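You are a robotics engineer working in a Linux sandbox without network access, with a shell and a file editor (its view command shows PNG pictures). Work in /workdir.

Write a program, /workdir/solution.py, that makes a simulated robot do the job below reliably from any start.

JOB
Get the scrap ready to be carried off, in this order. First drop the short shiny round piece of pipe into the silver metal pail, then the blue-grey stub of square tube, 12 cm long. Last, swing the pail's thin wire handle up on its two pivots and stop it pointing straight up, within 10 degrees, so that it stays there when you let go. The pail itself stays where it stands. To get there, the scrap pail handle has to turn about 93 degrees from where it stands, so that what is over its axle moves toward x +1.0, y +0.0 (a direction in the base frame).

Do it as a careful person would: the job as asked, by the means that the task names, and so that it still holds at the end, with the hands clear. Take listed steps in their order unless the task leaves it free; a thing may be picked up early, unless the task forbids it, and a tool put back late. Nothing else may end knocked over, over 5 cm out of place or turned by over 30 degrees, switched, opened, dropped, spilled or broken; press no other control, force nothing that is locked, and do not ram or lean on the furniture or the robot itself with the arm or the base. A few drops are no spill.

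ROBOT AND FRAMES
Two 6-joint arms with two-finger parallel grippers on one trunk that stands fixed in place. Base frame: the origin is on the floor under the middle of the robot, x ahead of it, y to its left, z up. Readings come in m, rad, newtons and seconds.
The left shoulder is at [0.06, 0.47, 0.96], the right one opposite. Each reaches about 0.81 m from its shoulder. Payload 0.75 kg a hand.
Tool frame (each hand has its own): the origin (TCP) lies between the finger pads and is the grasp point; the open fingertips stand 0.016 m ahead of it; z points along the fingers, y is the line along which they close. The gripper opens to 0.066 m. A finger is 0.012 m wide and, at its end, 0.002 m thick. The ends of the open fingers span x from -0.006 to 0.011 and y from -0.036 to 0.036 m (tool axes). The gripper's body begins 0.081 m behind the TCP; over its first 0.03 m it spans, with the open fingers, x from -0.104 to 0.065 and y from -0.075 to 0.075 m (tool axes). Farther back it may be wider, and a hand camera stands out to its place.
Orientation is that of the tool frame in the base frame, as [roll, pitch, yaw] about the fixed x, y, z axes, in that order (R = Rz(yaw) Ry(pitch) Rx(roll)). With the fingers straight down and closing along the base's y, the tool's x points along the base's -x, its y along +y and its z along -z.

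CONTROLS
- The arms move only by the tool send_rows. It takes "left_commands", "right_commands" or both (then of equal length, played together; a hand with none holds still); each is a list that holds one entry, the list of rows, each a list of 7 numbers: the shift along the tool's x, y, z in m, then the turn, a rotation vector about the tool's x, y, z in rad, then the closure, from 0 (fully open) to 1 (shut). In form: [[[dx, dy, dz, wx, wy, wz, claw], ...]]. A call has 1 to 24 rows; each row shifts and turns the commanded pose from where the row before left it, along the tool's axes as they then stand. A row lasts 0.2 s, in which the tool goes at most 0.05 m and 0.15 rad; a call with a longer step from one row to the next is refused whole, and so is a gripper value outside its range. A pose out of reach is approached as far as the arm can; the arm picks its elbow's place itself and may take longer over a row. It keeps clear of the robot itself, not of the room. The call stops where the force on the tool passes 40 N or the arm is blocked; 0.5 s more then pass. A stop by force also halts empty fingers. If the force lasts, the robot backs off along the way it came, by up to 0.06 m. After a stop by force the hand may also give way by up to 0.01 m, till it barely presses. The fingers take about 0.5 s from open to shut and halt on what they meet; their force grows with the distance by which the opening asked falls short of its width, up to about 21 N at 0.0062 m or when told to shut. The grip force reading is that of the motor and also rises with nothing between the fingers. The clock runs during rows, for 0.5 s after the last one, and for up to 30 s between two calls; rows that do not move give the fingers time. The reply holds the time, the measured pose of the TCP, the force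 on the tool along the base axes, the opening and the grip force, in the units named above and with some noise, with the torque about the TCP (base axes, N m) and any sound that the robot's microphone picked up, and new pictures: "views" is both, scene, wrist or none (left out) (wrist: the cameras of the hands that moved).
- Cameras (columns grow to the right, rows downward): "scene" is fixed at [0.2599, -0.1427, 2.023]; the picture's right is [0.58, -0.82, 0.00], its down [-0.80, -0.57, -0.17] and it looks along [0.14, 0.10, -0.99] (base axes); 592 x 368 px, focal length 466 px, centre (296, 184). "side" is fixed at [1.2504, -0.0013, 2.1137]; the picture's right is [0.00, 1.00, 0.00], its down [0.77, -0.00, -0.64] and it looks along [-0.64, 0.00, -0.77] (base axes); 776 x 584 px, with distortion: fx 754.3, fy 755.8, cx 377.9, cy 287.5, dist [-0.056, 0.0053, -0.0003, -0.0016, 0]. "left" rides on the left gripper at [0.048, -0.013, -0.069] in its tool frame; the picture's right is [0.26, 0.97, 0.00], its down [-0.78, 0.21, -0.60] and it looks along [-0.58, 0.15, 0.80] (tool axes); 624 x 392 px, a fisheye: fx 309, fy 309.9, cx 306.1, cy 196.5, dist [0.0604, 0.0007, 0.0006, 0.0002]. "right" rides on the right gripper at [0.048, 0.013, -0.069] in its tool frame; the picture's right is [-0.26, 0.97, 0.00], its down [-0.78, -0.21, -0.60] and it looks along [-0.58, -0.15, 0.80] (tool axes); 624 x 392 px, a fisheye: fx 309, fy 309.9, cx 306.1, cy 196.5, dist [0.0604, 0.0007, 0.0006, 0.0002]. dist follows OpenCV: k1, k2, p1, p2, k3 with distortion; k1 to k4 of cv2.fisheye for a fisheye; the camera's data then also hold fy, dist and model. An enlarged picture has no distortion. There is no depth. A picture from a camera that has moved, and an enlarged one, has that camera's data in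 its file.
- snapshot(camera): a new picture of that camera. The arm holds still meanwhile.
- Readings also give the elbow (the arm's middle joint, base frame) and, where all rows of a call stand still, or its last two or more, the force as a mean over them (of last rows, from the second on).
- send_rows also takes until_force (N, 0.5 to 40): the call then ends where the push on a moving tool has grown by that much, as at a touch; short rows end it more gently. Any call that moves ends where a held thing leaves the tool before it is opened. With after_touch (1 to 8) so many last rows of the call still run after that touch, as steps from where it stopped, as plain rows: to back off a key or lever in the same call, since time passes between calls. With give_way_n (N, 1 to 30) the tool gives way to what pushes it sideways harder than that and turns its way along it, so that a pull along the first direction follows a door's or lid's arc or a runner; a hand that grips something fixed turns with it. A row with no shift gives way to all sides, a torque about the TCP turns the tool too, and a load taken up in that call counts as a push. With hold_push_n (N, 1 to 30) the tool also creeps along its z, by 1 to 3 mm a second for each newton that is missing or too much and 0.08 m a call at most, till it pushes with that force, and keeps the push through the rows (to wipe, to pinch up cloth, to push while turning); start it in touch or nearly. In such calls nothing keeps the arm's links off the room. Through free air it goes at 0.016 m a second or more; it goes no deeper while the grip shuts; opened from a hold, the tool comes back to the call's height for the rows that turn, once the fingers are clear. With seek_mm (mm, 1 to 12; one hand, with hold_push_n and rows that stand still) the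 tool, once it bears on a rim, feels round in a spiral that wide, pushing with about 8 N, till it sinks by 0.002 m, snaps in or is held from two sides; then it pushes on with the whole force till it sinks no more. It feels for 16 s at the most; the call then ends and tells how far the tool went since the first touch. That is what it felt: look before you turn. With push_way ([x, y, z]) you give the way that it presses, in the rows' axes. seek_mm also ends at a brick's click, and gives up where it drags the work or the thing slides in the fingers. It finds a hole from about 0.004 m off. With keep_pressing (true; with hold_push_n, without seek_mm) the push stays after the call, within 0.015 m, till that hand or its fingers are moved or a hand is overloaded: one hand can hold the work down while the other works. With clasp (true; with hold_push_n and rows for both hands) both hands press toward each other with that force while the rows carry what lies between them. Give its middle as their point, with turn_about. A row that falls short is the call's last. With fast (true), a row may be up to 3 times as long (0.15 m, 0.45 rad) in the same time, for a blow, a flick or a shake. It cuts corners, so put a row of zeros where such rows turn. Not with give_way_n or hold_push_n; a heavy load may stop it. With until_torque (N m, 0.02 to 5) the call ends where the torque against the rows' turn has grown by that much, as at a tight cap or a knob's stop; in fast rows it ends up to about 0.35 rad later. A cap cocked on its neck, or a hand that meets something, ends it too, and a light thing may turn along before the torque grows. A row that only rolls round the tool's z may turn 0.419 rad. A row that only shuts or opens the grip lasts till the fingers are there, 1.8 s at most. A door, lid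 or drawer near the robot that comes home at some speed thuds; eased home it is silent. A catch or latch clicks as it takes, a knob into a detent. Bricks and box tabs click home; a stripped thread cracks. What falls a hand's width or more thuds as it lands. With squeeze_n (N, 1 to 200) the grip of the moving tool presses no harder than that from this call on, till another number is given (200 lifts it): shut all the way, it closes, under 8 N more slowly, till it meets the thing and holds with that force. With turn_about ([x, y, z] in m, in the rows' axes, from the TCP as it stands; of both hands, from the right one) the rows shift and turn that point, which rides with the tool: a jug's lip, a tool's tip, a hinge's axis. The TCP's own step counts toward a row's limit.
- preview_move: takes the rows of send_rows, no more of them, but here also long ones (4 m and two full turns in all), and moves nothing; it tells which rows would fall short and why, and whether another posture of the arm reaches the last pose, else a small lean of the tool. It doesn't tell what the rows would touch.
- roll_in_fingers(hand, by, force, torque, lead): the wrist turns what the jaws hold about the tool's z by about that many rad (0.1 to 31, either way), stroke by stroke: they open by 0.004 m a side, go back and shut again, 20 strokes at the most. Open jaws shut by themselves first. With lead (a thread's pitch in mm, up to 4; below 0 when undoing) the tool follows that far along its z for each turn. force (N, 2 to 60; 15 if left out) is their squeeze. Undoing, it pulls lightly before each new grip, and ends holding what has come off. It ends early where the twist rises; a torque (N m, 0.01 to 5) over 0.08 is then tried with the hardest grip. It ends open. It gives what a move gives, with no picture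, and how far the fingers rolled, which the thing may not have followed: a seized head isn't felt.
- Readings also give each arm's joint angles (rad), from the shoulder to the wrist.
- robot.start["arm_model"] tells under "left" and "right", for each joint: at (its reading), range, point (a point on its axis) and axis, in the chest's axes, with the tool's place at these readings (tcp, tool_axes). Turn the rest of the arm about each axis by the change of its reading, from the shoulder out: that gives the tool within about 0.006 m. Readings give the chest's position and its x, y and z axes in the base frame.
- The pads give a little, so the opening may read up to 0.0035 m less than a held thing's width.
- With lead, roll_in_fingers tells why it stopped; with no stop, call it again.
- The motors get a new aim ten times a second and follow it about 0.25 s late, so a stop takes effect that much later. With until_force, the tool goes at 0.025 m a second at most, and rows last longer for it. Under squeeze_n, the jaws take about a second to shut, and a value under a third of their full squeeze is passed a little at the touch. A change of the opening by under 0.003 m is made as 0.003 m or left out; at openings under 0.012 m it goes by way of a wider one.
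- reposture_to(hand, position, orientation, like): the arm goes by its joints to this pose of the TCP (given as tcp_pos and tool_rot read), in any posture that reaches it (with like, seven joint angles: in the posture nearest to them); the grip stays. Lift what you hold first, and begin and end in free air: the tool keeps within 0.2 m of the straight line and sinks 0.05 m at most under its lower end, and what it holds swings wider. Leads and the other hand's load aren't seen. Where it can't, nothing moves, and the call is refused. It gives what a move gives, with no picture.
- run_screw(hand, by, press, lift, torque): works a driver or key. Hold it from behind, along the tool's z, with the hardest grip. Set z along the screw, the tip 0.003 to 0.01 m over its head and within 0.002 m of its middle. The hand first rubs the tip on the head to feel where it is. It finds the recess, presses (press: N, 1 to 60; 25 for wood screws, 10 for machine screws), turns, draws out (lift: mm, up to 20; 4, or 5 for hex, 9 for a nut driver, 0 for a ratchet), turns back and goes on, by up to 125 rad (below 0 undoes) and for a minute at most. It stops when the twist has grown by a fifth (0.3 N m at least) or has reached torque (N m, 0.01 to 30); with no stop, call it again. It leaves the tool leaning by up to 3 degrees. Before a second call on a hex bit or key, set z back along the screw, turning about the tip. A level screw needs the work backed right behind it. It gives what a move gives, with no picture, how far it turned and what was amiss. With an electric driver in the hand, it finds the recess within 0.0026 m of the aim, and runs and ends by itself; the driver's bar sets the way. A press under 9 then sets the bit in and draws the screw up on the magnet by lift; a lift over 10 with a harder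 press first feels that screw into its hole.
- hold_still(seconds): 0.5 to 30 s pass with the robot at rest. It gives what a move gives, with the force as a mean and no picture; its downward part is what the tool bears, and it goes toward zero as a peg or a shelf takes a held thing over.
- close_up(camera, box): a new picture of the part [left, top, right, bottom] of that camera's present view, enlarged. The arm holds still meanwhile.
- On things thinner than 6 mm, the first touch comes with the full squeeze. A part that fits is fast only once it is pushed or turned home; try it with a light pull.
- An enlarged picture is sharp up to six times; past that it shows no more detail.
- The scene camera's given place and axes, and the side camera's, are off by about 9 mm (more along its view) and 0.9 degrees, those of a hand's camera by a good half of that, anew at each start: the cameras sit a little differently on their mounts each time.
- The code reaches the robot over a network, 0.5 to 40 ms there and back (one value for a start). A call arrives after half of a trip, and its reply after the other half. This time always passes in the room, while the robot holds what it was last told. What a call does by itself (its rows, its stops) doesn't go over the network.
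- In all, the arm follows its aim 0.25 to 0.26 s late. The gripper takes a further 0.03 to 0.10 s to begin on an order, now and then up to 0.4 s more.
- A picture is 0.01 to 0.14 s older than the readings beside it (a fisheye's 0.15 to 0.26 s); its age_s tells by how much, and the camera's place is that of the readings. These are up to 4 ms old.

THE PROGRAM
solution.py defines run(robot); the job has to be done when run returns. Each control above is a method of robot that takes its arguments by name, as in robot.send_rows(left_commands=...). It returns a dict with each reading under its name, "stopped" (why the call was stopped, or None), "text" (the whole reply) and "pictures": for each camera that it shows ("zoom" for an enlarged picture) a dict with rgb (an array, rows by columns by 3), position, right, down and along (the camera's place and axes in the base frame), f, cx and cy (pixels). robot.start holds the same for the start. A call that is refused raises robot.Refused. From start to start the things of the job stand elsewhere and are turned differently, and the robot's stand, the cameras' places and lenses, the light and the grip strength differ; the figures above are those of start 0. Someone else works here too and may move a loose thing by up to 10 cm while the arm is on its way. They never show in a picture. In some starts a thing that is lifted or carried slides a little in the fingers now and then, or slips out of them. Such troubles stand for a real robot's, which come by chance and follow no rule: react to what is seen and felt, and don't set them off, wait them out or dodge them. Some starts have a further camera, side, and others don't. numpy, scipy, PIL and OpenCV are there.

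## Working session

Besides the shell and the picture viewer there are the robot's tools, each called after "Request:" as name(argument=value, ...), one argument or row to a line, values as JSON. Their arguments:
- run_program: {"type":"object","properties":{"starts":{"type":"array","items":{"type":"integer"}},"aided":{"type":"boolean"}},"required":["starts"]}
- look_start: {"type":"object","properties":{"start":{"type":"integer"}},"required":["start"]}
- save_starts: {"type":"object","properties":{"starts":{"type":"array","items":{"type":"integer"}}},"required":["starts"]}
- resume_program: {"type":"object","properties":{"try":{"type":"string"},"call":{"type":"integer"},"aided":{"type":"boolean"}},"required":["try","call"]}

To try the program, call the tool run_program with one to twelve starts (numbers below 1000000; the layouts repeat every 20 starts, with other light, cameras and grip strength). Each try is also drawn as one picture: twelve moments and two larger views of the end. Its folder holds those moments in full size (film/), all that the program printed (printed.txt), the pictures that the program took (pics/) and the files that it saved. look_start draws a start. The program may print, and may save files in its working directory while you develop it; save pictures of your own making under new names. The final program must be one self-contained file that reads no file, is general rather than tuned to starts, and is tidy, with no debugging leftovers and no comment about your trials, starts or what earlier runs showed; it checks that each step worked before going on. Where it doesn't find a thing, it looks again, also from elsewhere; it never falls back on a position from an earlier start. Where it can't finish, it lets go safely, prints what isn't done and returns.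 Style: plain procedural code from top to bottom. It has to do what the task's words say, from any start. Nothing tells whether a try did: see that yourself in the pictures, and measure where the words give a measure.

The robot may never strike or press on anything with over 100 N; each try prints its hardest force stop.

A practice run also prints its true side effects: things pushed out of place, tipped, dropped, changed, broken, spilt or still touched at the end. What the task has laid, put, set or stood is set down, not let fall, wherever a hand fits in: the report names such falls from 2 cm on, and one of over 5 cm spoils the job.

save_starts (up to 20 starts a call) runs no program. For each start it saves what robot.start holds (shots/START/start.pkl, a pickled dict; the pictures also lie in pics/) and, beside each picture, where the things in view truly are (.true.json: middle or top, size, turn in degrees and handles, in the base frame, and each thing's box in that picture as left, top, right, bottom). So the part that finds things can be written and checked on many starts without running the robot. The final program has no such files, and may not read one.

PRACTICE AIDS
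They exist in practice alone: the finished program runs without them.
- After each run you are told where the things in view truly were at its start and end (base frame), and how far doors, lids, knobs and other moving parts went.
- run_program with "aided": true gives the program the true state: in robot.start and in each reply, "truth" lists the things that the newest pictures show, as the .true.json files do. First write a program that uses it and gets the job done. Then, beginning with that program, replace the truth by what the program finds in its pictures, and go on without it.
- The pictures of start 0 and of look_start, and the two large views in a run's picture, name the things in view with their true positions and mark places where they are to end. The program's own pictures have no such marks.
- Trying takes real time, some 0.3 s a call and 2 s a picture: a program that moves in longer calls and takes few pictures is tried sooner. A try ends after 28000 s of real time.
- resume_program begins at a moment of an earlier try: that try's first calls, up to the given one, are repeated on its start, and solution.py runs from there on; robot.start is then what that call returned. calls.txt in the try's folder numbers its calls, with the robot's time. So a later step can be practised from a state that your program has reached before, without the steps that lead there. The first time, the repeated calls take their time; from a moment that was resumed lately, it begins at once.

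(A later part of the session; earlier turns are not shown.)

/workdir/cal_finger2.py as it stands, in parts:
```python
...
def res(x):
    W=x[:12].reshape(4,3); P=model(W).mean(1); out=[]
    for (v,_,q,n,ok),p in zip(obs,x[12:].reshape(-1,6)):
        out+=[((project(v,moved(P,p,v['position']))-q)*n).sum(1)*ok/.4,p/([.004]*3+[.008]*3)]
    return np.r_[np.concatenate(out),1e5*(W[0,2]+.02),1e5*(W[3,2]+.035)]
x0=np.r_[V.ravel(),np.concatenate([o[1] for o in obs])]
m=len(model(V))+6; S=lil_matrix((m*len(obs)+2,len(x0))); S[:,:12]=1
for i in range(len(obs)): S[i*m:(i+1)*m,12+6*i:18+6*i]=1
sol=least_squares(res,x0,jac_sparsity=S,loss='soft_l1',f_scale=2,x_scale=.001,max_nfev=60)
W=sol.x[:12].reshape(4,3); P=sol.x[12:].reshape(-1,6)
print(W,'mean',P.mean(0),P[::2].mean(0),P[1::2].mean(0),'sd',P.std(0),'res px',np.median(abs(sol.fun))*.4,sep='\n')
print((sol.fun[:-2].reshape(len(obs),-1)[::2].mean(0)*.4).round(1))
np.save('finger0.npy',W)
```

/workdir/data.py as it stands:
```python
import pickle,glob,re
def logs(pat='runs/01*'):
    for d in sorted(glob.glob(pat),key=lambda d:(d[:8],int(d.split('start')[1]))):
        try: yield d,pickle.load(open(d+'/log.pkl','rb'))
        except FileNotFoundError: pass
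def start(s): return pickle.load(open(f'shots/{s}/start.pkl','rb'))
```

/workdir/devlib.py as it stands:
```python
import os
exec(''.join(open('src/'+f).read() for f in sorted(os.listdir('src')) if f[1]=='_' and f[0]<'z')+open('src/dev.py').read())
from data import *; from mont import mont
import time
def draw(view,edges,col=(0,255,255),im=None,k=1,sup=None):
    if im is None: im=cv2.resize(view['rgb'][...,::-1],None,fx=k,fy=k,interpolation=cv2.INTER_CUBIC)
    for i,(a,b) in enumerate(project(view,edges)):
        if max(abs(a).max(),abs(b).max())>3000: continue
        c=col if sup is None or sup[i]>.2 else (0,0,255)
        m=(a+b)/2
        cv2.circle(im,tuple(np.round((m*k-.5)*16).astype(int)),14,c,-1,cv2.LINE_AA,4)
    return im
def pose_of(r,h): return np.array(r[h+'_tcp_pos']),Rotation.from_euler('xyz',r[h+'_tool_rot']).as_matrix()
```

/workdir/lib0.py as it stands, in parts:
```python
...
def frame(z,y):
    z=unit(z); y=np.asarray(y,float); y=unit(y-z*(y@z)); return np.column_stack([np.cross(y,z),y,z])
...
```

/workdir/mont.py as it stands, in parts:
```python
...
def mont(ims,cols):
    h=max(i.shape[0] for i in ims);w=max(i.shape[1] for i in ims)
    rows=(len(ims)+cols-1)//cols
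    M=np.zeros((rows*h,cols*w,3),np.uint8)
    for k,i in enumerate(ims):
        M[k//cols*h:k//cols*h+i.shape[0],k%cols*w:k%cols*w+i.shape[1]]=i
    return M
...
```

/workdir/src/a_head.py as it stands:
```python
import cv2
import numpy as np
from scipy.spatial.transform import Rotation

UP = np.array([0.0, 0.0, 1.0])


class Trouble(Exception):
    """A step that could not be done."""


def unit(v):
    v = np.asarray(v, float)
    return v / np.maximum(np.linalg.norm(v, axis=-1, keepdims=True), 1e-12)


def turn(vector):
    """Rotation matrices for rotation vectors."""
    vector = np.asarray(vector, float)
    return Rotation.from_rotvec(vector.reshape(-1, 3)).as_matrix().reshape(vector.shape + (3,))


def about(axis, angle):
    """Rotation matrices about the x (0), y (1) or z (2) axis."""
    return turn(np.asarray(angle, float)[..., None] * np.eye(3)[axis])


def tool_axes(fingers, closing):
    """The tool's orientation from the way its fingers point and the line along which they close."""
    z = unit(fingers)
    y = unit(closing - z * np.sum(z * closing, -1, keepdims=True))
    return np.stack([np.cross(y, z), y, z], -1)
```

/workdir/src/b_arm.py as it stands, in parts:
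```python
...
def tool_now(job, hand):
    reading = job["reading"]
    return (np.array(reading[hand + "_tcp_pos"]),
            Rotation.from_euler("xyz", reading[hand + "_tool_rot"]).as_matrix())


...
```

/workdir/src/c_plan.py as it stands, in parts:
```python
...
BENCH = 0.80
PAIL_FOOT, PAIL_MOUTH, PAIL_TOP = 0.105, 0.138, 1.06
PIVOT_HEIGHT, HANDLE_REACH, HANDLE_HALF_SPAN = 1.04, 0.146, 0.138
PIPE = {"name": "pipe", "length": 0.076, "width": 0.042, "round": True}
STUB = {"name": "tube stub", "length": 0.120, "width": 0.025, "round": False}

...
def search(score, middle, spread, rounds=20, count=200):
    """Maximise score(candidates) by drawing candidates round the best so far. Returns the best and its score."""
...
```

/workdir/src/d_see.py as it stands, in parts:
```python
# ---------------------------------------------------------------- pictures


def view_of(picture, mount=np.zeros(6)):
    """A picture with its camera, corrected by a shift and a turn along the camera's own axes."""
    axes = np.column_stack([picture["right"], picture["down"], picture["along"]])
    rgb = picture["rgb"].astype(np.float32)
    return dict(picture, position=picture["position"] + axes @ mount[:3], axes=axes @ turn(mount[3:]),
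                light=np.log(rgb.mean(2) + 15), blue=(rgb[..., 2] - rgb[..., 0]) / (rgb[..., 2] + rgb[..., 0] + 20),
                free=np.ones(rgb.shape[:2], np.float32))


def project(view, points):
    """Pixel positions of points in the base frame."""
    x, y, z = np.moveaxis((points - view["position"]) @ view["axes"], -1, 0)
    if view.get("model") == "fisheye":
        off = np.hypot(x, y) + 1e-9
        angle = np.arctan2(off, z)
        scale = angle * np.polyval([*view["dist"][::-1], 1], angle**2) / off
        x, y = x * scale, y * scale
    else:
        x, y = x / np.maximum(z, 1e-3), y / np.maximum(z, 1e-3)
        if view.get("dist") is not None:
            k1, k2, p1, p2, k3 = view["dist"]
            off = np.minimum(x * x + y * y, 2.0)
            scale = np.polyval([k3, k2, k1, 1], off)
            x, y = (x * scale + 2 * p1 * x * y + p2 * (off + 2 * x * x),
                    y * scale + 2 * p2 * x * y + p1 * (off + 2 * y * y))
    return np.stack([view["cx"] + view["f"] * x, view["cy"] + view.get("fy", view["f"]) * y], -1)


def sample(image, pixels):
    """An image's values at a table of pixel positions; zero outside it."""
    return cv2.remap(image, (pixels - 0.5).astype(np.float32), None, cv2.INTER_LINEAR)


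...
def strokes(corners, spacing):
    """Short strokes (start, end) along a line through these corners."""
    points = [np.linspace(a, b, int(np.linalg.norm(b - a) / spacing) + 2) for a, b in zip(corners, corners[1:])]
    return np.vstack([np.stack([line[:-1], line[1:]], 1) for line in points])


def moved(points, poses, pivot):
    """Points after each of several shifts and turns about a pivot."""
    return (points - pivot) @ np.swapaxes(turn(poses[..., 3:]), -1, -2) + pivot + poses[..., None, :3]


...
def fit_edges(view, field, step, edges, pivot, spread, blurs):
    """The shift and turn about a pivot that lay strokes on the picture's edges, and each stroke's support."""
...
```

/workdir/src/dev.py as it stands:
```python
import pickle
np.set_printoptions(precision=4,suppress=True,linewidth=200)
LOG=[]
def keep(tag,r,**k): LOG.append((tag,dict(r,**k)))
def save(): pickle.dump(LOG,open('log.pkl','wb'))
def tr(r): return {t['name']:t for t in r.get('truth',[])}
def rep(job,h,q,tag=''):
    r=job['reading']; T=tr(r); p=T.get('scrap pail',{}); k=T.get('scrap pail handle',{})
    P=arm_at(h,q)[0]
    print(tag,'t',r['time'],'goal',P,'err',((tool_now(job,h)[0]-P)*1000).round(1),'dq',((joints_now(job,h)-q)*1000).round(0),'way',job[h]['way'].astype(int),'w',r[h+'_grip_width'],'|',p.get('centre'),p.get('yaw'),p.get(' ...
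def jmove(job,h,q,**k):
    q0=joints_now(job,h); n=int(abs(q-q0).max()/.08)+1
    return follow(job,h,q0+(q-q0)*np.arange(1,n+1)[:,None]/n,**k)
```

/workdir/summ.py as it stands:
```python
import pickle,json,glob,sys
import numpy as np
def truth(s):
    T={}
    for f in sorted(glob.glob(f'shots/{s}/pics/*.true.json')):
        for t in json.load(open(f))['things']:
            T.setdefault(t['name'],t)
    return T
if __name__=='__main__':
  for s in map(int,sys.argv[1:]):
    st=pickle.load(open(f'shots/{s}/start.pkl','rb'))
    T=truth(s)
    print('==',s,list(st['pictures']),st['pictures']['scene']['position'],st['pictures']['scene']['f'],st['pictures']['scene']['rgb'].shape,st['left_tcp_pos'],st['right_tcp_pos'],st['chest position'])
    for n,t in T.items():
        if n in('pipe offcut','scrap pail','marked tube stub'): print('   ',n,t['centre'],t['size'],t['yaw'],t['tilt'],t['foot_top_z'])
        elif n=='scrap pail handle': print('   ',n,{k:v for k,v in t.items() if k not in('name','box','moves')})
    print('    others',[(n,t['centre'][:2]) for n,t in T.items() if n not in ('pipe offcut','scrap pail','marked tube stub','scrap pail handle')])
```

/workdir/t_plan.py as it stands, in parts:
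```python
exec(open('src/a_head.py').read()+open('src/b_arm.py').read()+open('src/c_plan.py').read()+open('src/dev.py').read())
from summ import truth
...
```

View /workdir/v/m0.png

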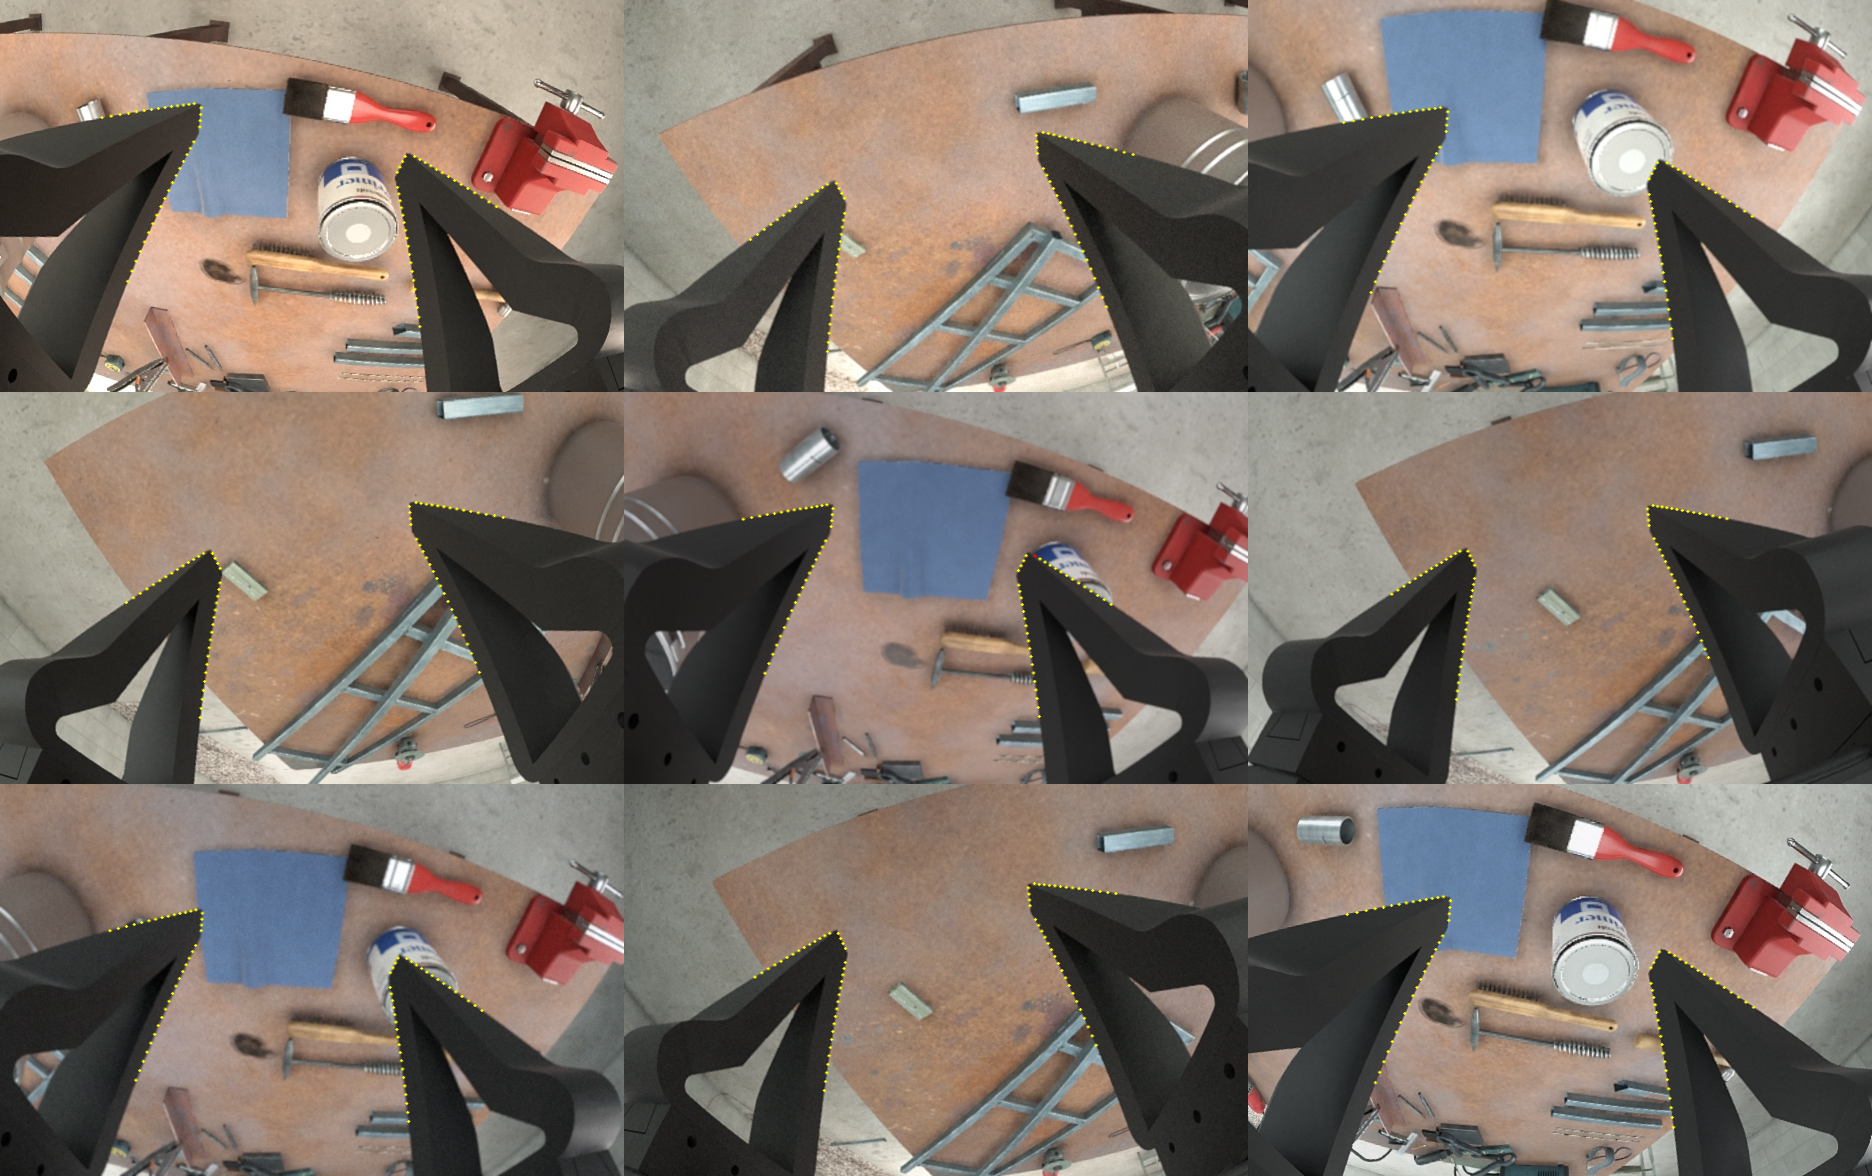

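```bash
cd /workdir; python3 cal_finger.py >/dev/null; sed -i 's/1e5\*(W\[3,2\]+.035)\]/1e5*(W[3,2]+.035),1e6*(W[2,1]-.033)]/; s/m\*len(obs)+2/m*len(obs)+3/; s/sol.fun\[:-2\]/sol.fun[:-3]/; s/max_nfev=60/max_nfev=150/' cal_finger2.py; python3 cal_finger2.py | tail -18
```

```text
38 right [10.2 -5.8  1.2] [0.06 0.14 0.02] 0.72 72
39 left [ 4.1  5.7 -0.1] [-0.09 -0.23  0.52] 0.74 72
39 right [ 3.8 -1.4  3.2] [-0.08  0.03  0.22] 0.74 72
5.433475971221924
[[ 0.0161  0.0494 -0.02  ]
 [ 0.0085  0.0334  0.0176]
 [-0.0016  0.033   0.0167]
 [-0.02    0.038  -0.035 ]]
mean
[ 0.0002 -0.0001 -0.0002  0.0004 -0.0007  0.0009]
[ 0.0005  0.     -0.0015  0.0002 -0.0008  0.0042]
[ 0.     -0.0003  0.001   0.0006 -0.0006 -0.0024]
sd
[0.0042 0.0032 0.0052 0.0053 0.0053 0.0064]
res px
0.1680134800837042
[ 0.1  0.   0.1 -0.1  0.  -0.1  0.  -0.1 -0.1  0.  -0.1 -0.  -0.  -0.  -0.   0.  -0.1  0.   0.   0.  -0.  -0.1 -0.  -0.  -0.   0.1  0.1  0.   0.1  0.1 -0.1 -0.1 -0.  -0.  -0.  -0.1 -0.1 -0.  -0.1
 -0.1 -0.  -0.2 -0.1 -0.  -0.   0.   0.1 -0.1  0.1  0.2  0.   0.   0.   0.  -0.   0.1 -0.   0.  -0.  -0.   0.   0.   0.  -0.2 -0.1 -0.1 -0.  -0.1 -0.   0.   0.   0.   0.   0.  -0.1  0.  -0.   0.2]
```

```bash
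cd /workdir; cat > t_col.py <<'EOF'
from devlib import *
from summ import truth
def patch(v,c,yaw,L,W,f):
    a=np.array([np.cos(yaw),np.sin(yaw),0]); b=np.cross(UP,a)
    g=np.array(c)+np.linspace(-L,L,9)[:,None,None]*a+np.linspace(-W,W,5)[None,:,None]*b
    return g
def local(v,c,yaw,L,W):
    # best patch within 3 cm (camera error)
    g=patch(v,c,yaw,L,W,0); best=None
    for dx in np.arange(-.03,.031,.005):
        for dy in np.arange(-.03,.031,.005):
            m=np.median(sample(v['blue'],project(v,g+[dx,dy,0])))
            if best is None or (m>best and m<bench+.33): best=m
    return best
for s in range(40):
    st=start(s); T=truth(s); out=[]
    for cam in('scene','side'):
        v=view_of(st['pictures'][cam])
        X,Y=np.meshgrid(np.arange(.32,.8,.01),np.arange(-.6,.6,.01)); px=project(v,np.dstack([X,Y,X*0+.8]))
        ok=sample(v['free'],px)>.99; b=sample(v['blue'],px)[ok]; bench=np.percentile(b,30)
        pipe=local(v,T['pipe offcut']['centre'],np.radians(T['pipe offcut']['yaw']),.03,.012)
        stub=local(v,T['marked tube stub']['centre'],np.radians(T['marked tube stub']['yaw']),.05,.008)
        rag=np.median(sample(v['blue'],project(v,patch(v,T['rag']['centre'],0,.05,.05,0))))
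        out+=[bench,np.percentile(b,10)-bench,np.percentile(b,50)-bench,pipe-bench,stub-bench,rag-bench]
    print(s,np.round(out,2))
EOF
python3 t_col.py
```

```text
0 [-0.21 -0.03  0.02  0.16  0.22  0.34 -0.16 -0.04  0.03  0.14  0.22  0.32]
1 [-0.15 -0.05  0.03  0.14  0.19  0.33 -0.11 -0.04  0.09  0.13  0.2   0.11]
2 [-0.13 -0.04  0.02  0.15  0.21  0.33 -0.12 -0.04  0.03  0.16  0.23  0.14]
3 [-0.14 -0.04  0.03  0.16  0.23  0.35 -0.17 -0.04  0.03  0.15  0.23  0.33]
4 [-0.1  -0.04  0.03  0.14  0.19  0.33 -0.11 -0.04  0.03  0.15  0.22  0.16]
5 [-0.1  -0.03  0.03  0.12  0.13  0.31 -0.11 -0.04  0.04  0.13  0.2   0.26]
6 [-0.15 -0.05  0.03  0.15  0.22  0.34 -0.15 -0.04  0.03  0.16  0.23  0.33]
7 [-0.1  -0.03  0.02  0.11  0.16  0.31 -0.14 -0.03  0.03  0.14  0.19  0.28]
8 [-0.12 -0.05  0.03  0.12  0.2   0.12 -0.1  -0.04  0.04  0.14  0.21  0.3 ]
9 [-0.2  -0.04  0.03  0.16  0.22  0.33 -0.16 -0.04  0.03  0.16  0.23  0.16]
10 [-0.09 -0.04  0.03  0.14  0.22  0.34 -0.1  -0.05  0.04  0.12  0.2   0.29]
11 [-0.15 -0.04  0.03  0.15  0.2   0.34 -0.14 -0.04  0.03  0.14  0.22  0.33]
12 [-0.13 -0.04  0.03  0.16  0.2   0.34 -0.13 -0.05  0.03  0.16  0.21  0.34]
13 [-0.15 -0.04  0.03  0.15  0.21  0.33 -0.16 -0.04  0.03  0.15  0.22  0.3 ]
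14 [-0.09 -0.04  0.02  0.13  0.21  0.09 -0.07 -0.04  0.03  0.15  0.21  0.3 ]
15 [-0.11 -0.05  0.03  0.15  0.2   0.34 -0.04 -0.11  0.01  0.04  0.11  0.14]
16 [-0.1  -0.04  0.03  0.14  0.21  0.34 -0.11 -0.05  0.04  0.15  0.21  0.12]
17 [-0.1  -0.05  0.03  0.14  0.22  0.34 -0.07 -0.05  0.04  0.15  0.21  0.13]
18 [-0.14 -0.04  0.03  0.14  0.14  0.32 -0.12 -0.05  0.03  0.13  0.2   0.12]
19 [-0.11 -0.04  0.03  0.16  0.23  0.11 -0.09 -0.03  0.03  0.12  0.19  0.11]
20 [-0.1  -0.04  0.03  0.13  0.21  0.1  -0.08 -0.03  0.03  0.12  0.14  0.3 ]
21 [-0.14 -0.04  0.03  0.14  0.15  0.32 -0.12 -0.03  0.02  0.15  0.22  0.29]
22 [-0.15 -0.04  0.03  0.15  0.21  0.32 -0.17 -0.04  0.03  0.17  0.24  0.15]
23 [-0.15 -0.04  0.03  0.15  0.22  0.33 -0.16 -0.04  0.02  0.15  0.22  0.16]
24 [-0.14 -0.04  0.03  0.14  0.21  0.33 -0.14 -0.04  0.03  0.15  0.22  0.32]
25 [-0.11 -0.04  0.03  0.15  0.21  0.11 -0.12 -0.05  0.04  0.16  0.22  0.34]
26 [-0.1  -0.05  0.03  0.12  0.18  0.32 -0.08 -0.05  0.04  0.13  0.22  0.08]
27 [-0.05 -0.04  0.03  0.12  0.14  0.33 -0.06 -0.03  0.03  0.13  0.22  0.07]
28 [-0.15 -0.04  0.03  0.14  0.2   0.33 -0.16 -0.04  0.02  0.16  0.21  0.32]
29 [-0.09 -0.04  0.03  0.14  0.21  0.33 -0.15 -0.04  0.03  0.15  0.23  0.15]
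30 [-0.11 -0.03  0.03  0.13  0.2   0.11 -0.12 -0.04  0.04  0.13  0.16  0.3 ]
31 [-0.14 -0.04  0.03  0.15  0.22  0.14 -0.14 -0.05  0.04  0.15  0.23  0.33]
32 [-0.16 -0.04  0.03  0.16  0.23  0.35 -0.16 -0.04  0.03  0.16  0.23  0.34]
33 [-0.08 -0.04  0.03  0.15  0.22  0.33 -0.08 -0.04  0.06  0.12  0.2   0.31]
34 [-0.11 -0.04  0.03  0.13  0.22  0.11 -0.09 -0.04  0.03  0.16  0.22  0.09]
35 [-0.08 -0.04  0.03  0.14  0.21  0.33 -0.09 -0.08  0.06  0.1   0.17  0.23]
36 [-0.08 -0.04  0.03  0.13  0.21  0.32 -0.08 -0.04  0.03  0.16  0.23  0.31]
37 [-0.13 -0.04  0.03  0.13  0.18  0.33 -0.12 -0.04  0.04  0.14  0.21  0.29]
38 [-0.11 -0.05  0.03  0.15  0.22  0.34 -0.1  -0.05  0.05  0.15  0.22  0.1 ]
39 [-0.11 -0.04  0.03  0.14  0.21  0.34 -0.08 -0.03  0.02  0.11  0.16  0.11]
```

```bash
cd /workdir; python3 - <<'EOF'
s=open('src/a_head.py').read()
s=s.replace("from scipy.spatial.transform","from scipy.spatial import ConvexHull\nfrom scipy.spatial.transform")
open('src/a_head.py','w').write(s)
s=open('src/c_plan.py').read()
s=s.replace('"round": True}','"round": True, "tint": 0.13}').replace('"round": False}','"round": False, "tint": 0.19}')
open('src/c_plan.py','w').write(s)
s=open('src/d_see.py').read()
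a=s.index('def view_of'); b=s.index('def project')
s=s[:a]+'''def view_of(picture):
    """A picture with its camera, its brightness and blueness, and where nothing known stands in the way."""
    rgb = picture["rgb"].astype(np.float32)
    return dict(picture, axes=np.column_stack([picture["right"], picture["down"], picture["along"]]),
                light=np.log(rgb.mean(2) + 15), blue=(rgb[..., 2] - rgb[..., 0]) / (rgb[..., 2] + rgb[..., 0] + 20),
                free=np.ones(rgb.shape[:2], np.float32))


'''+s[b:]
s=s.replace('# ---------------------------------------------------------------- pictures\n','''# ---------------------------------------------------------------- pictures

# The outline of an open finger as the hand's camera sees it, in the tool frame.
FINGER_OUTLINE = np.array([[0.0151, 0.0494, -0.021], [0.0075, 0.0334, 0.0166],
                           [-0.0026, 0.033, 0.0157], [-0.021, 0.038, -0.036]])
MIRROR = np.array([1, -1, 1])
''')
s+='''

def block_out(view, pixels):
    """Mark what lies within these pixels as not to be used."""
    hull = cv2.convexHull(np.clip(pixels, -3000, 3000).astype(np.int32).reshape(-1, 2))
    cv2.fillConvexPoly(view["free"], hull, 0.0)
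    cv2.polylines(view["free"], [hull], True, 0.0, 9)


def measure_mount(job, hand):
    """Find from the open fingers' outline where the hand's camera truly sits, in the tool frame."""
    view = view_of(job["reading"]["pictures"][hand])
    point, axes = tool_now(job, hand)
    view.update(position=(view["position"] - point) @ axes, axes=axes.T @ view["axes"])
    edges = np.vstack([strokes(FINGER_OUTLINE, 0.003), strokes((FINGER_OUTLINE * MIRROR)[::-1], 0.003)])
    pose, support = fit_edges(view, view["light"], 0.3, edges, view["position"], [0.006] * 3 + [0.008] * 3, (8, 3, 1))
    if support.mean() > 0.45:
        back = turn(-pose[3:])
        job[hand]["mount"] = view["position"] - back @ pose[:3], back @ view["axes"]


def hand_view(job, hand):
    """The newest picture of a hand's camera, with its open fingers blocked out."""
    if "mount" not in job[hand]:
        measure_mount(job, hand)
    view = view_of(job["reading"]["pictures"][hand])
    point, axes = tool_now(job, hand)
    if "mount" in job[hand]:
        view.update(position=point + axes @ job[hand]["mount"][0], axes=axes @ job[hand]["mount"][1])
    height, width = view["free"].shape
    for outline, side in ((FINGER_OUTLINE, width), (FINGER_OUTLINE * MIRROR, 0)):
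        pixels = project(view, point + outline @ axes.T)
        block_out(view, np.vstack([pixels, [side, pixels[0, 1]], [side, height], [pixels[3, 0], height]]))
    return view
'''
open('src/d_see.py','w').write(s)
open('src/e_find.py','w').write('''

# ---------------------------------------------------------------- finding the things

RAG_TINT = 0.33


def circle(middle, radius, height, angles=np.radians(np.arange(0, 361, 6))):
    return np.column_stack([middle[0] + radius * np.cos(angles), middle[1] + radius * np.sin(angles),
                            np.full(len(angles), height)])


def outline(view, corners, spacing):
    """Strokes round the picture of a convex body, with the body on their right."""
    local = (corners - view["position"]) @ view["axes"]
    order = ConvexHull(local[:, :2] / np.maximum(local[:, 2:], 0.01)).vertices
    return strokes(corners[np.append(order, order[0])], spacing)


def piece_corners(piece, place):
    angles = np.radians(np.arange(0, 360, 18) if piece["round"] else np.arange(45, 360, 90))
    radius = piece["width"] / 2 * (1 if piece["round"] else np.sqrt(2))
    corners = [[end * piece["length"] / 2, radius * np.cos(angle), radius * np.sin(angle)]
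               for end in (-1, 1) for angle in angles]
    return place[:3] + np.array(corners) @ about(2, place[3]).T


def bench_grid(view, middle, reach, height, cell):
    """A level grid of points round a middle, and their pixels."""
    steps = np.arange(-reach, reach + cell / 2, cell)
    points = np.stack(np.broadcast_arrays(middle[0] + steps[:, None], middle[1] + steps, height), -1)
    return points, project(view, points)


def likely_places(view, metal, piece, middle, reach, cell=0.004):
    """Places where a patch of the piece's size looks like metal and its surroundings don't, best first."""
    points, pixels = bench_grid(view, middle, reach + piece["length"], BENCH + piece["width"] / 2, cell)
    free = sample(view["free"], pixels)
    level = free * sample(metal, pixels) + 0.35 * (1 - free)
    steps = np.arange(-22, 23) * cell
    headings = np.radians(np.arange(0, 180, 10))
    marks = []
    for heading in headings:
        along = np.abs(steps[:, None] * np.cos(heading) + steps * np.sin(heading)) - piece["length"] / 2
        across = np.abs(steps * np.cos(heading) - steps[:, None] * np.sin(heading)) - piece["width"] / 2
        inside = (along < -0.002) & (across < -0.002)
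        sides = (along < 0) & (np.abs(across - 0.014) < 0.008)
        ends = (across < 0) & (np.abs(along - 0.014) < 0.008)
        marks.append(cv2.filter2D(level, -1, inside / inside.sum() - 0.5 * sides / sides.sum() - 0.5 * ends / ends.sum()))
    best = np.max(marks, 0) * (np.linalg.norm(points[..., :2] - middle[:2], axis=-1) < reach)
    peaks = np.argwhere((best > 0.3) & (best == cv2.dilate(best, np.ones((13, 13)))))
    peaks = sorted(map(tuple, peaks), key=lambda peak: -best[peak])[:4]
    return [np.append(points[peak], headings[np.argmax([mark[peak] for mark in marks])]) for peak in peaks]


def fit_piece(view, metal, piece, place, close):
    """Lay the piece's outline on the picture. Returns its place and how well the outline is borne out."""
    spread = [0.008, 0.008, 0.012, 0.05, 0.05, 0.1] if close else [0.006, 0.006, 0, 0, 0, 0.1]
    for blurs in ((5, 2.5), (2.5, 1.2)) if close else ((1.5, 0.8),):
        edges = outline(view, piece_corners(piece, place), 0.005)
        pose, support = fit_edges(view, metal, 0.4, edges, place[:3], spread, blurs)
        middles = moved(edges.mean(1), pose, place[:3])
        place = place + pose[[0, 1, 2, 5]]
    seen = sample(view["free"], project(view, middles[None]))[0] > 0.9
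    along = (middles - place[:3]) @ about(2, place[3])[:, 0]
    at_end = np.abs(along) > piece["length"] / 2 - 0.002
    if seen.mean() < 0.55 or (seen & at_end).sum() < 3:
        return place, 0.0
    return place, min(support[seen & at_end].mean(), support[seen & ~at_end].mean())


def find_piece(view, piece, middle, reach, close):
    """The place (x, y, z, heading) of a piece that lies within reach of a middle, or None."""
    pixels = bench_grid(view, middle, max(reach, 0.15), BENCH, 0.01)[1]
    free = sample(view["free"], pixels) > 0.9
    if free.sum() < 50:
        return None
    blue = cv2.GaussianBlur(view["blue"], (0, 0), 0.7)
    warm = free & (sample(blue, pixels) < np.percentile(sample(blue, pixels)[free], 40))
    tint = blue - np.median(sample(blue, pixels)[warm]) - 0.01
    metal = np.interp(tint, [0, piece["tint"], piece["tint"] + 0.05, RAG_TINT], [0, 1, 1, 0]).astype(np.float32)
    lit = np.interp(view["light"] - np.median(sample(view["light"], pixels)[warm]), [-0.9, -0.5], [0, 1])
    fits = [fit_piece(view, metal, piece, place, close)
            for place in likely_places(view, (metal * lit).astype(np.float32), piece, middle, reach)]
    DEBUG[:] = fits
    place, mark = max(fits, key=lambda fit: fit[1], default=(None, 0.0))
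    return place if mark > 0.3 else None


def find_pail(view):
    """Where the pail's axis stands, from its rim, or None."""
    rim = circle([0, 0], PAIL_MOUTH - 0.005, PAIL_TOP - 0.002)[:-1]
    spokes = unit(rim * [1, 1, 0])
    light = cv2.GaussianBlur(view["light"], (0, 0), 0.8)

    def score(middles):
        points = rim + np.pad(middles, ((0, 0), (0, 1)))[:, None]
        inside, on, outside = (project(view, points + out * spokes) for out in (-0.014, 0, 0.025))
        bright = np.clip(sample(light, on) - sample(light, inside), -0.4, 0.4) / 0.4
        grey = np.clip(sample(view["blue"], inside) - sample(view["blue"], outside), -0.08, 0.08) / 0.08
        return np.mean(bright + grey, 1) / 2

    grid = np.stack(np.meshgrid(np.arange(0.25, 0.85, 0.006), np.arange(-0.45, 0.45, 0.006)), -1).reshape(-1, 2)
    middle, mark = search(score, grid[np.argmax(score(grid))], [0.004, 0.004], rounds=6)
    DEBUG[:] = [mark]
    return middle if mark > 0.35 else None


def hide_pail(view, pail):
    block_out(view, project(view, np.vstack([circle(pail, PAIL_MOUTH - 0.006, PAIL_TOP), circle(pail, PAIL_FOOT - 0.01, BENCH)])))


DEBUG = []
''')
EOF
cat > t_scene.py <<'EOF'
from devlib import *
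from summ import truth
import sys
cam=sys.argv[1]; E=[]; ims=[]
for s in range(*map(int,sys.argv[2:4])):
    st=start(s); T=truth(s); v=view_of(st['pictures'][cam]); t0=time.time()
    pail=find_pail(v); true=np.array(T['scrap pail']['centre'][:2]); m=DEBUG[0]
    if pail is None: print(s,'NO PAIL',m); pail=true
    out='%2d pail %s %.2f'%(s,((pail-true)*1000).round(0),m); E.append(pail-true)
    hide_pail(v,pail); im=draw(v,strokes(circle(pail,.133,1.058),.02))
    for piece,n in((PIPE,'pipe offcut'),(STUB,'marked tube stub')):
        p=find_piece(v,piece,pail,.55,False); t=T[n]
        out+=' | '+n[:4]
        if p is not None:
            out+=' %s %4.0f'%(((p[:2]-t['centre'][:2])*1000).round(0),(np.degrees(p[3])-t['yaw']+90)%180-90); draw(v,outline(v,piece_corners(piece,p),.01),im=im)
        out+=' '+str([round(float(f[1]),2) for f in DEBUG])
    print(out,'%.1fs'%(time.time()-t0)); ims.append(im)
E=np.array(E); print(E.mean(0),E.std(0),np.linalg.norm(E,axis=1).max())
cv2.imwrite('v/m0.png',mont(ims[:12],3))
EOF
python3 t_scene.py scene 0 40
```

```text
 0 pail [-17.   6.] 0.81 | pipe [-13.   9.]   -3 [0.6, 0.28, 0.1, 0.31] | mark [-13.   7.]    0 [0.6, 0.36, 0.31, 0.3] 0.6s
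 1 pail [-7. -2.] 0.83 | pipe [-8. -2.]    0 [0.63, 0.28, 0.26, 0.14] | mark [-5. -6.]    1 [0.54, 0.34, 0.3, 0.29] 0.5s
 2 pail [28. 14.] 1.00 | pipe [28. 20.]    1 [0.57, 0.28, 0.23, 0.28] | mark [31. 16.]    1 [0.6, 0.26, 0.35, 0.11] 0.5s
 3 pail [ -7. -18.] 0.74 | pipe [ -2. -22.]   -2 [0.59, 0.2, 0.31, 0.15] | mark [ -3. -19.]   -0 [0.61, 0.29, 0.3, 0.19] 0.5s
 4 pail [-13.  19.] 0.83 | pipe [-9. 33.]   -3 [0.59, 0.36, 0.25, 0.24] | mark [-15.  25.]   -1 [0.53, 0.33, 0.34, 0.29] 0.5s
 5 pail [7. 3.] 0.87 | pipe [13. -0.]   -2 [0.52, 0.38, 0.22, 0.19] | mark [14.  6.]    0 [0.51, 0.43, 0.48, 0.3] 0.6s
 6 pail [-15.  -2.] 0.81 | pipe [-17.   1.]    0 [0.51, 0.3, 0.19, 0.16] | mark [-14.  -3.]    1 [0.58, 0.37, 0.31, 0.3] 0.5s
 7 pail [-13.   4.] 0.92 | pipe [-8. 11.]   -0 [0.47, 0.26, 0.1, 0.25] | mark [-12.   8.]   -0 [0.55, 0.37, 0.3, 0.37] 0.5s
 8 pail [-4.  1.] 0.99 | pipe [-3. -2.]   -0 [0.54, 0.12, 0.17, 0.26] | mark [-2.  3.]    0 [0.59, 0.32, 0.47, 0.28] 0.5s
 9 pail [9. 7.] 0.96 | pipe [8. 8.]    1 [0.58, 0.21, 0.18, 0.22] | mark [8. 2.]    0 [0.59, 0.18, 0.47, 0.43] 0.5s
10 pail [-0. -4.] 0.79 | pipe [-7. -8.]    1 [0.6, 0.21, 0.31, 0.09] | mark [-8. -9.]    0 [0.58, 0.48, 0.41, 0.19] 0.5s
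11 pail [5. 6.] 0.81 | pipe [15. 11.]   -1 [0.61, 0.29, 0.27, 0.18] | mark [10. 13.]   -0 [0.59, 0.32, 0.37, 0.3] 0.5s
12 pail [-17.  10.] 0.95 | pipe [-12.  10.]    0 [0.57, 0.25, 0.18, 0.1] | mark [-16.  15.]   -1 [0.59, 0.28, 0.27, 0.44] 0.5s
13 pail [-21.   2.] 1.00 | pipe [-22.  -1.]    1 [0.58, 0.15, 0.21, 0.28] | mark [-22.  -2.]   -0 [0.62, 0.46, 0.32, 0.45] 0.5s
14 pail [-3. -0.] 0.77 | pipe [-0. -4.]   -0 [0.57, 0.3, 0.16, 0.04] | mark [ 2. -5.]   -0 [0.59, 0.34, 0.28, 0.23] 0.5s
15 pail [ 1. -5.] 0.99 | pipe [ 5. -6.]   -0 [0.58, 0.25, 0.18, 0.23] | mark [ 7. -3.]    0 [0.56, 0.47, 0.14, 0.44] 0.5s
16 pail [-9. -8.] 0.87 | pipe [-4. -7.]   -1 [0.57, 0.29, 0.15, 0.18] | mark [-6. -8.]   -1 [0.61, 0.36, 0.31, 0.31] 0.5s
17 pail [-22.   5.] 1.00 | pipe [-25.   8.]   -1 [0.61, 0.07, 0.15, 0.22] | mark [-31.   5.]   -1 [0.62, 0.44, 0.12, 0.44] 0.6s
18 pail [-7.  5.] 0.74 | pipe [-5.  2.]    1 [0.58, 0.3, 0.02, 0.23] | mark [-0.  2.]    0 [0.53, 0.21, 0.28, 0.33] 0.5s
19 pail [  2. -13.] 1.00 | pipe [  5. -14.]   -0 [0.57, 0.31, 0.13, 0.11] | mark [  5. -12.]   -0 [0.59, 0.42, 0.35, 0.47] 0.5s
20 pail [-5. -5.] 0.94 | pipe [-7. -4.]   -0 [0.59, 0.07, 0.18, 0.17] | mark [ -9. -12.]    0 [0.61, 0.3, 0.31, 0.44] 0.5s
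21 pail [ 2. 23.] 0.79 | pipe [ 7. 23.]    0 [0.63, 0.28, 0.27, 0.11] | mark [12. 24.]    0 [0.21, 0.34, 0.5, 0.3] 0.6s
22 pail [ -5. -11.] 0.79 | pipe [0.23, 0.17, 0.15, 0.21] | mark [ -5. -11.]   -0 [0.56, 0.4, 0.31, 0.12] 0.5s
23 pail [ 4. -9.] 0.98 | pipe [-2. -9.]    2 [0.57, 0.13, 0.21, 0.21] | mark [ 4. -8.]    1 [0.6, 0.46, 0.43, 0.27] 0.5s
24 pail [-3. -1.] 0.91 | pipe [-12.  -2.]   -0 [0.4, 0.17, 0.15, 0.23] | mark [-12.  -6.]    0 [0.6, 0.54, 0.4, 0.35] 0.5s
25 pail [ -8. -27.] 0.85 | pipe [ -4. -34.]   -1 [0.55, 0.3, 0.13, 0.03] | mark [ -4. -38.]   -1 [0.61, 0.28, 0.36, 0.31] 0.5s
26 pail [1. 6.] 0.87 | pipe [ 7. 10.]    1 [0.25, 0.2, 0.16, 0.41] | mark [8. 7.]    0 [0.54, 0.36, 0.35, 0.29] 0.5s
27 pail [-14.   5.] 1.00 | pipe [0.29, 0.28, 0.24, 0.15] | mark [ 400. -102.]  -42 [0.35, 0.27, 0.25, 0.34] 0.5s
28 pail [ -9. -15.] 0.69 | pipe [ -4. -15.]   -2 [0.57, 0.32, 0.25, 0.04] | mark [ -6. -12.]    0 [0.58, 0.21, 0.31, 0.33] 0.5s
29 pail [ 5. -9.] 0.99 | pipe [0.12, 0.23, 0.11, 0.27] | mark [  3. -10.]    0 [0.59, 0.53, 0.08, 0.1] 0.5s
30 pail [-18.   8.] 0.84 | pipe [-8. -8.]    0 [0.55, 0.12, 0.02, 0.13] | mark [-1.  8.]    0 [0.56, 0.29, 0.36, 0.32] 0.5s
31 pail [-5.  5.] 1.00 | pipe [-8.  1.]   -0 [0.54, 0.21, 0.29, 0.15] | mark [-7.  2.]    0 [0.61, 0.29, 0.26, 0.3] 0.5s
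32 pail [12. -1.] 0.81 | pipe [ 9. -2.]    3 [0.58, 0.32, 0.18, 0.22] | mark [20. -9.]    1 [0.59, 0.38, 0.3, 0.29] 0.5s
33 pail [-6.  3.] 0.97 | pipe [-15.  -2.]    1 [0.55, 0.22, 0.32, 0.24] | mark [-10.  -3.]    1 [0.58, 0.4, 0.45, 0.26] 0.5s
34 pail [-0.  2.] 0.99 | pipe [3. 1.]   -0 [0.57, 0.16, 0.01, 0.21] | mark [1. 5.]   -1 [0.61, 0.46, 0.33, 0.3] 0.5s
35 pail [14.  3.] 0.99 | pipe [14.  9.]   -0 [0.52, 0.26, 0.22, 0.27] | mark [15.  6.]    0 [0.61, 0.38, 0.51, 0.35] 0.5s
36 pail [-3.  8.] 0.88 | pipe [-1. 10.]    0 [0.56, 0.28, 0.22, 0.12] | mark [-1.  5.]   -0 [0.61, 0.37, 0.31, 0.17] 0.5s
37 pail [-25.   0.] 0.81 | pipe [-29.  -0.]   -1 [0.57, 0.28, 0.29, 0.17] | mark [-23.   0.]    1 [0.59, 0.32, 0.35, 0.29] 0.5s
38 pail [-4.  6.] 0.77 | pipe [-4.  7.]    1 [0.6, 0.31, 0.11, 0.22] | mark [1. 6.]    1 [0.59, 0.2, 0.32, 0.29] 0.5s
39 pail [4. 5.] 0.83 | pipe [6. 7.]   -1 [0.58, 0.31, 0.11, 0.21] | mark [7. 5.]   -0 [0.59, 0.2, 0.34, 0.29] 0.5s
[-0.0041  0.0006] [0.0105 0.0094] 0.03162974554997955
```

```bash
cd /workdir; cat > t_vis.py <<'EOF'
from devlib import *
from summ import truth
import sys
cam=sys.argv[1]; ims=[]
for s in map(int,sys.argv[2:]):
    st=start(s); T=truth(s); v=view_of(st['pictures'][cam]); pail=find_pail(v); hide_pail(v,pail)
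    im=draw(v,strokes(circle(pail,.133,1.058),.02),k=1.5)
    for piece,col in((PIPE,(0,255,255)),(STUB,(255,0,255))):
        find_piece(v,piece,pail,.55,False)
        for f in DEBUG:
            p=f[0]; draw(v,outline(v,piece_corners(piece,p),.01),col,im=im,k=1.5); cv2.putText(im,'%.2f'%f[1],tuple((project(v,p[:3])*1.5+[8,-8 if piece is PIPE else 14]).astype(int)),0,.45,col,1)
    cv2.putText(im,str(s),(5,20),0,.7,(0,255,0),2); ims.append(im)
cv2.imwrite('v/m0.png',mont(ims,2))
EOF
python3 t_vis.py scene 22 27 29 24 26 21
```

```text
(no output)
```

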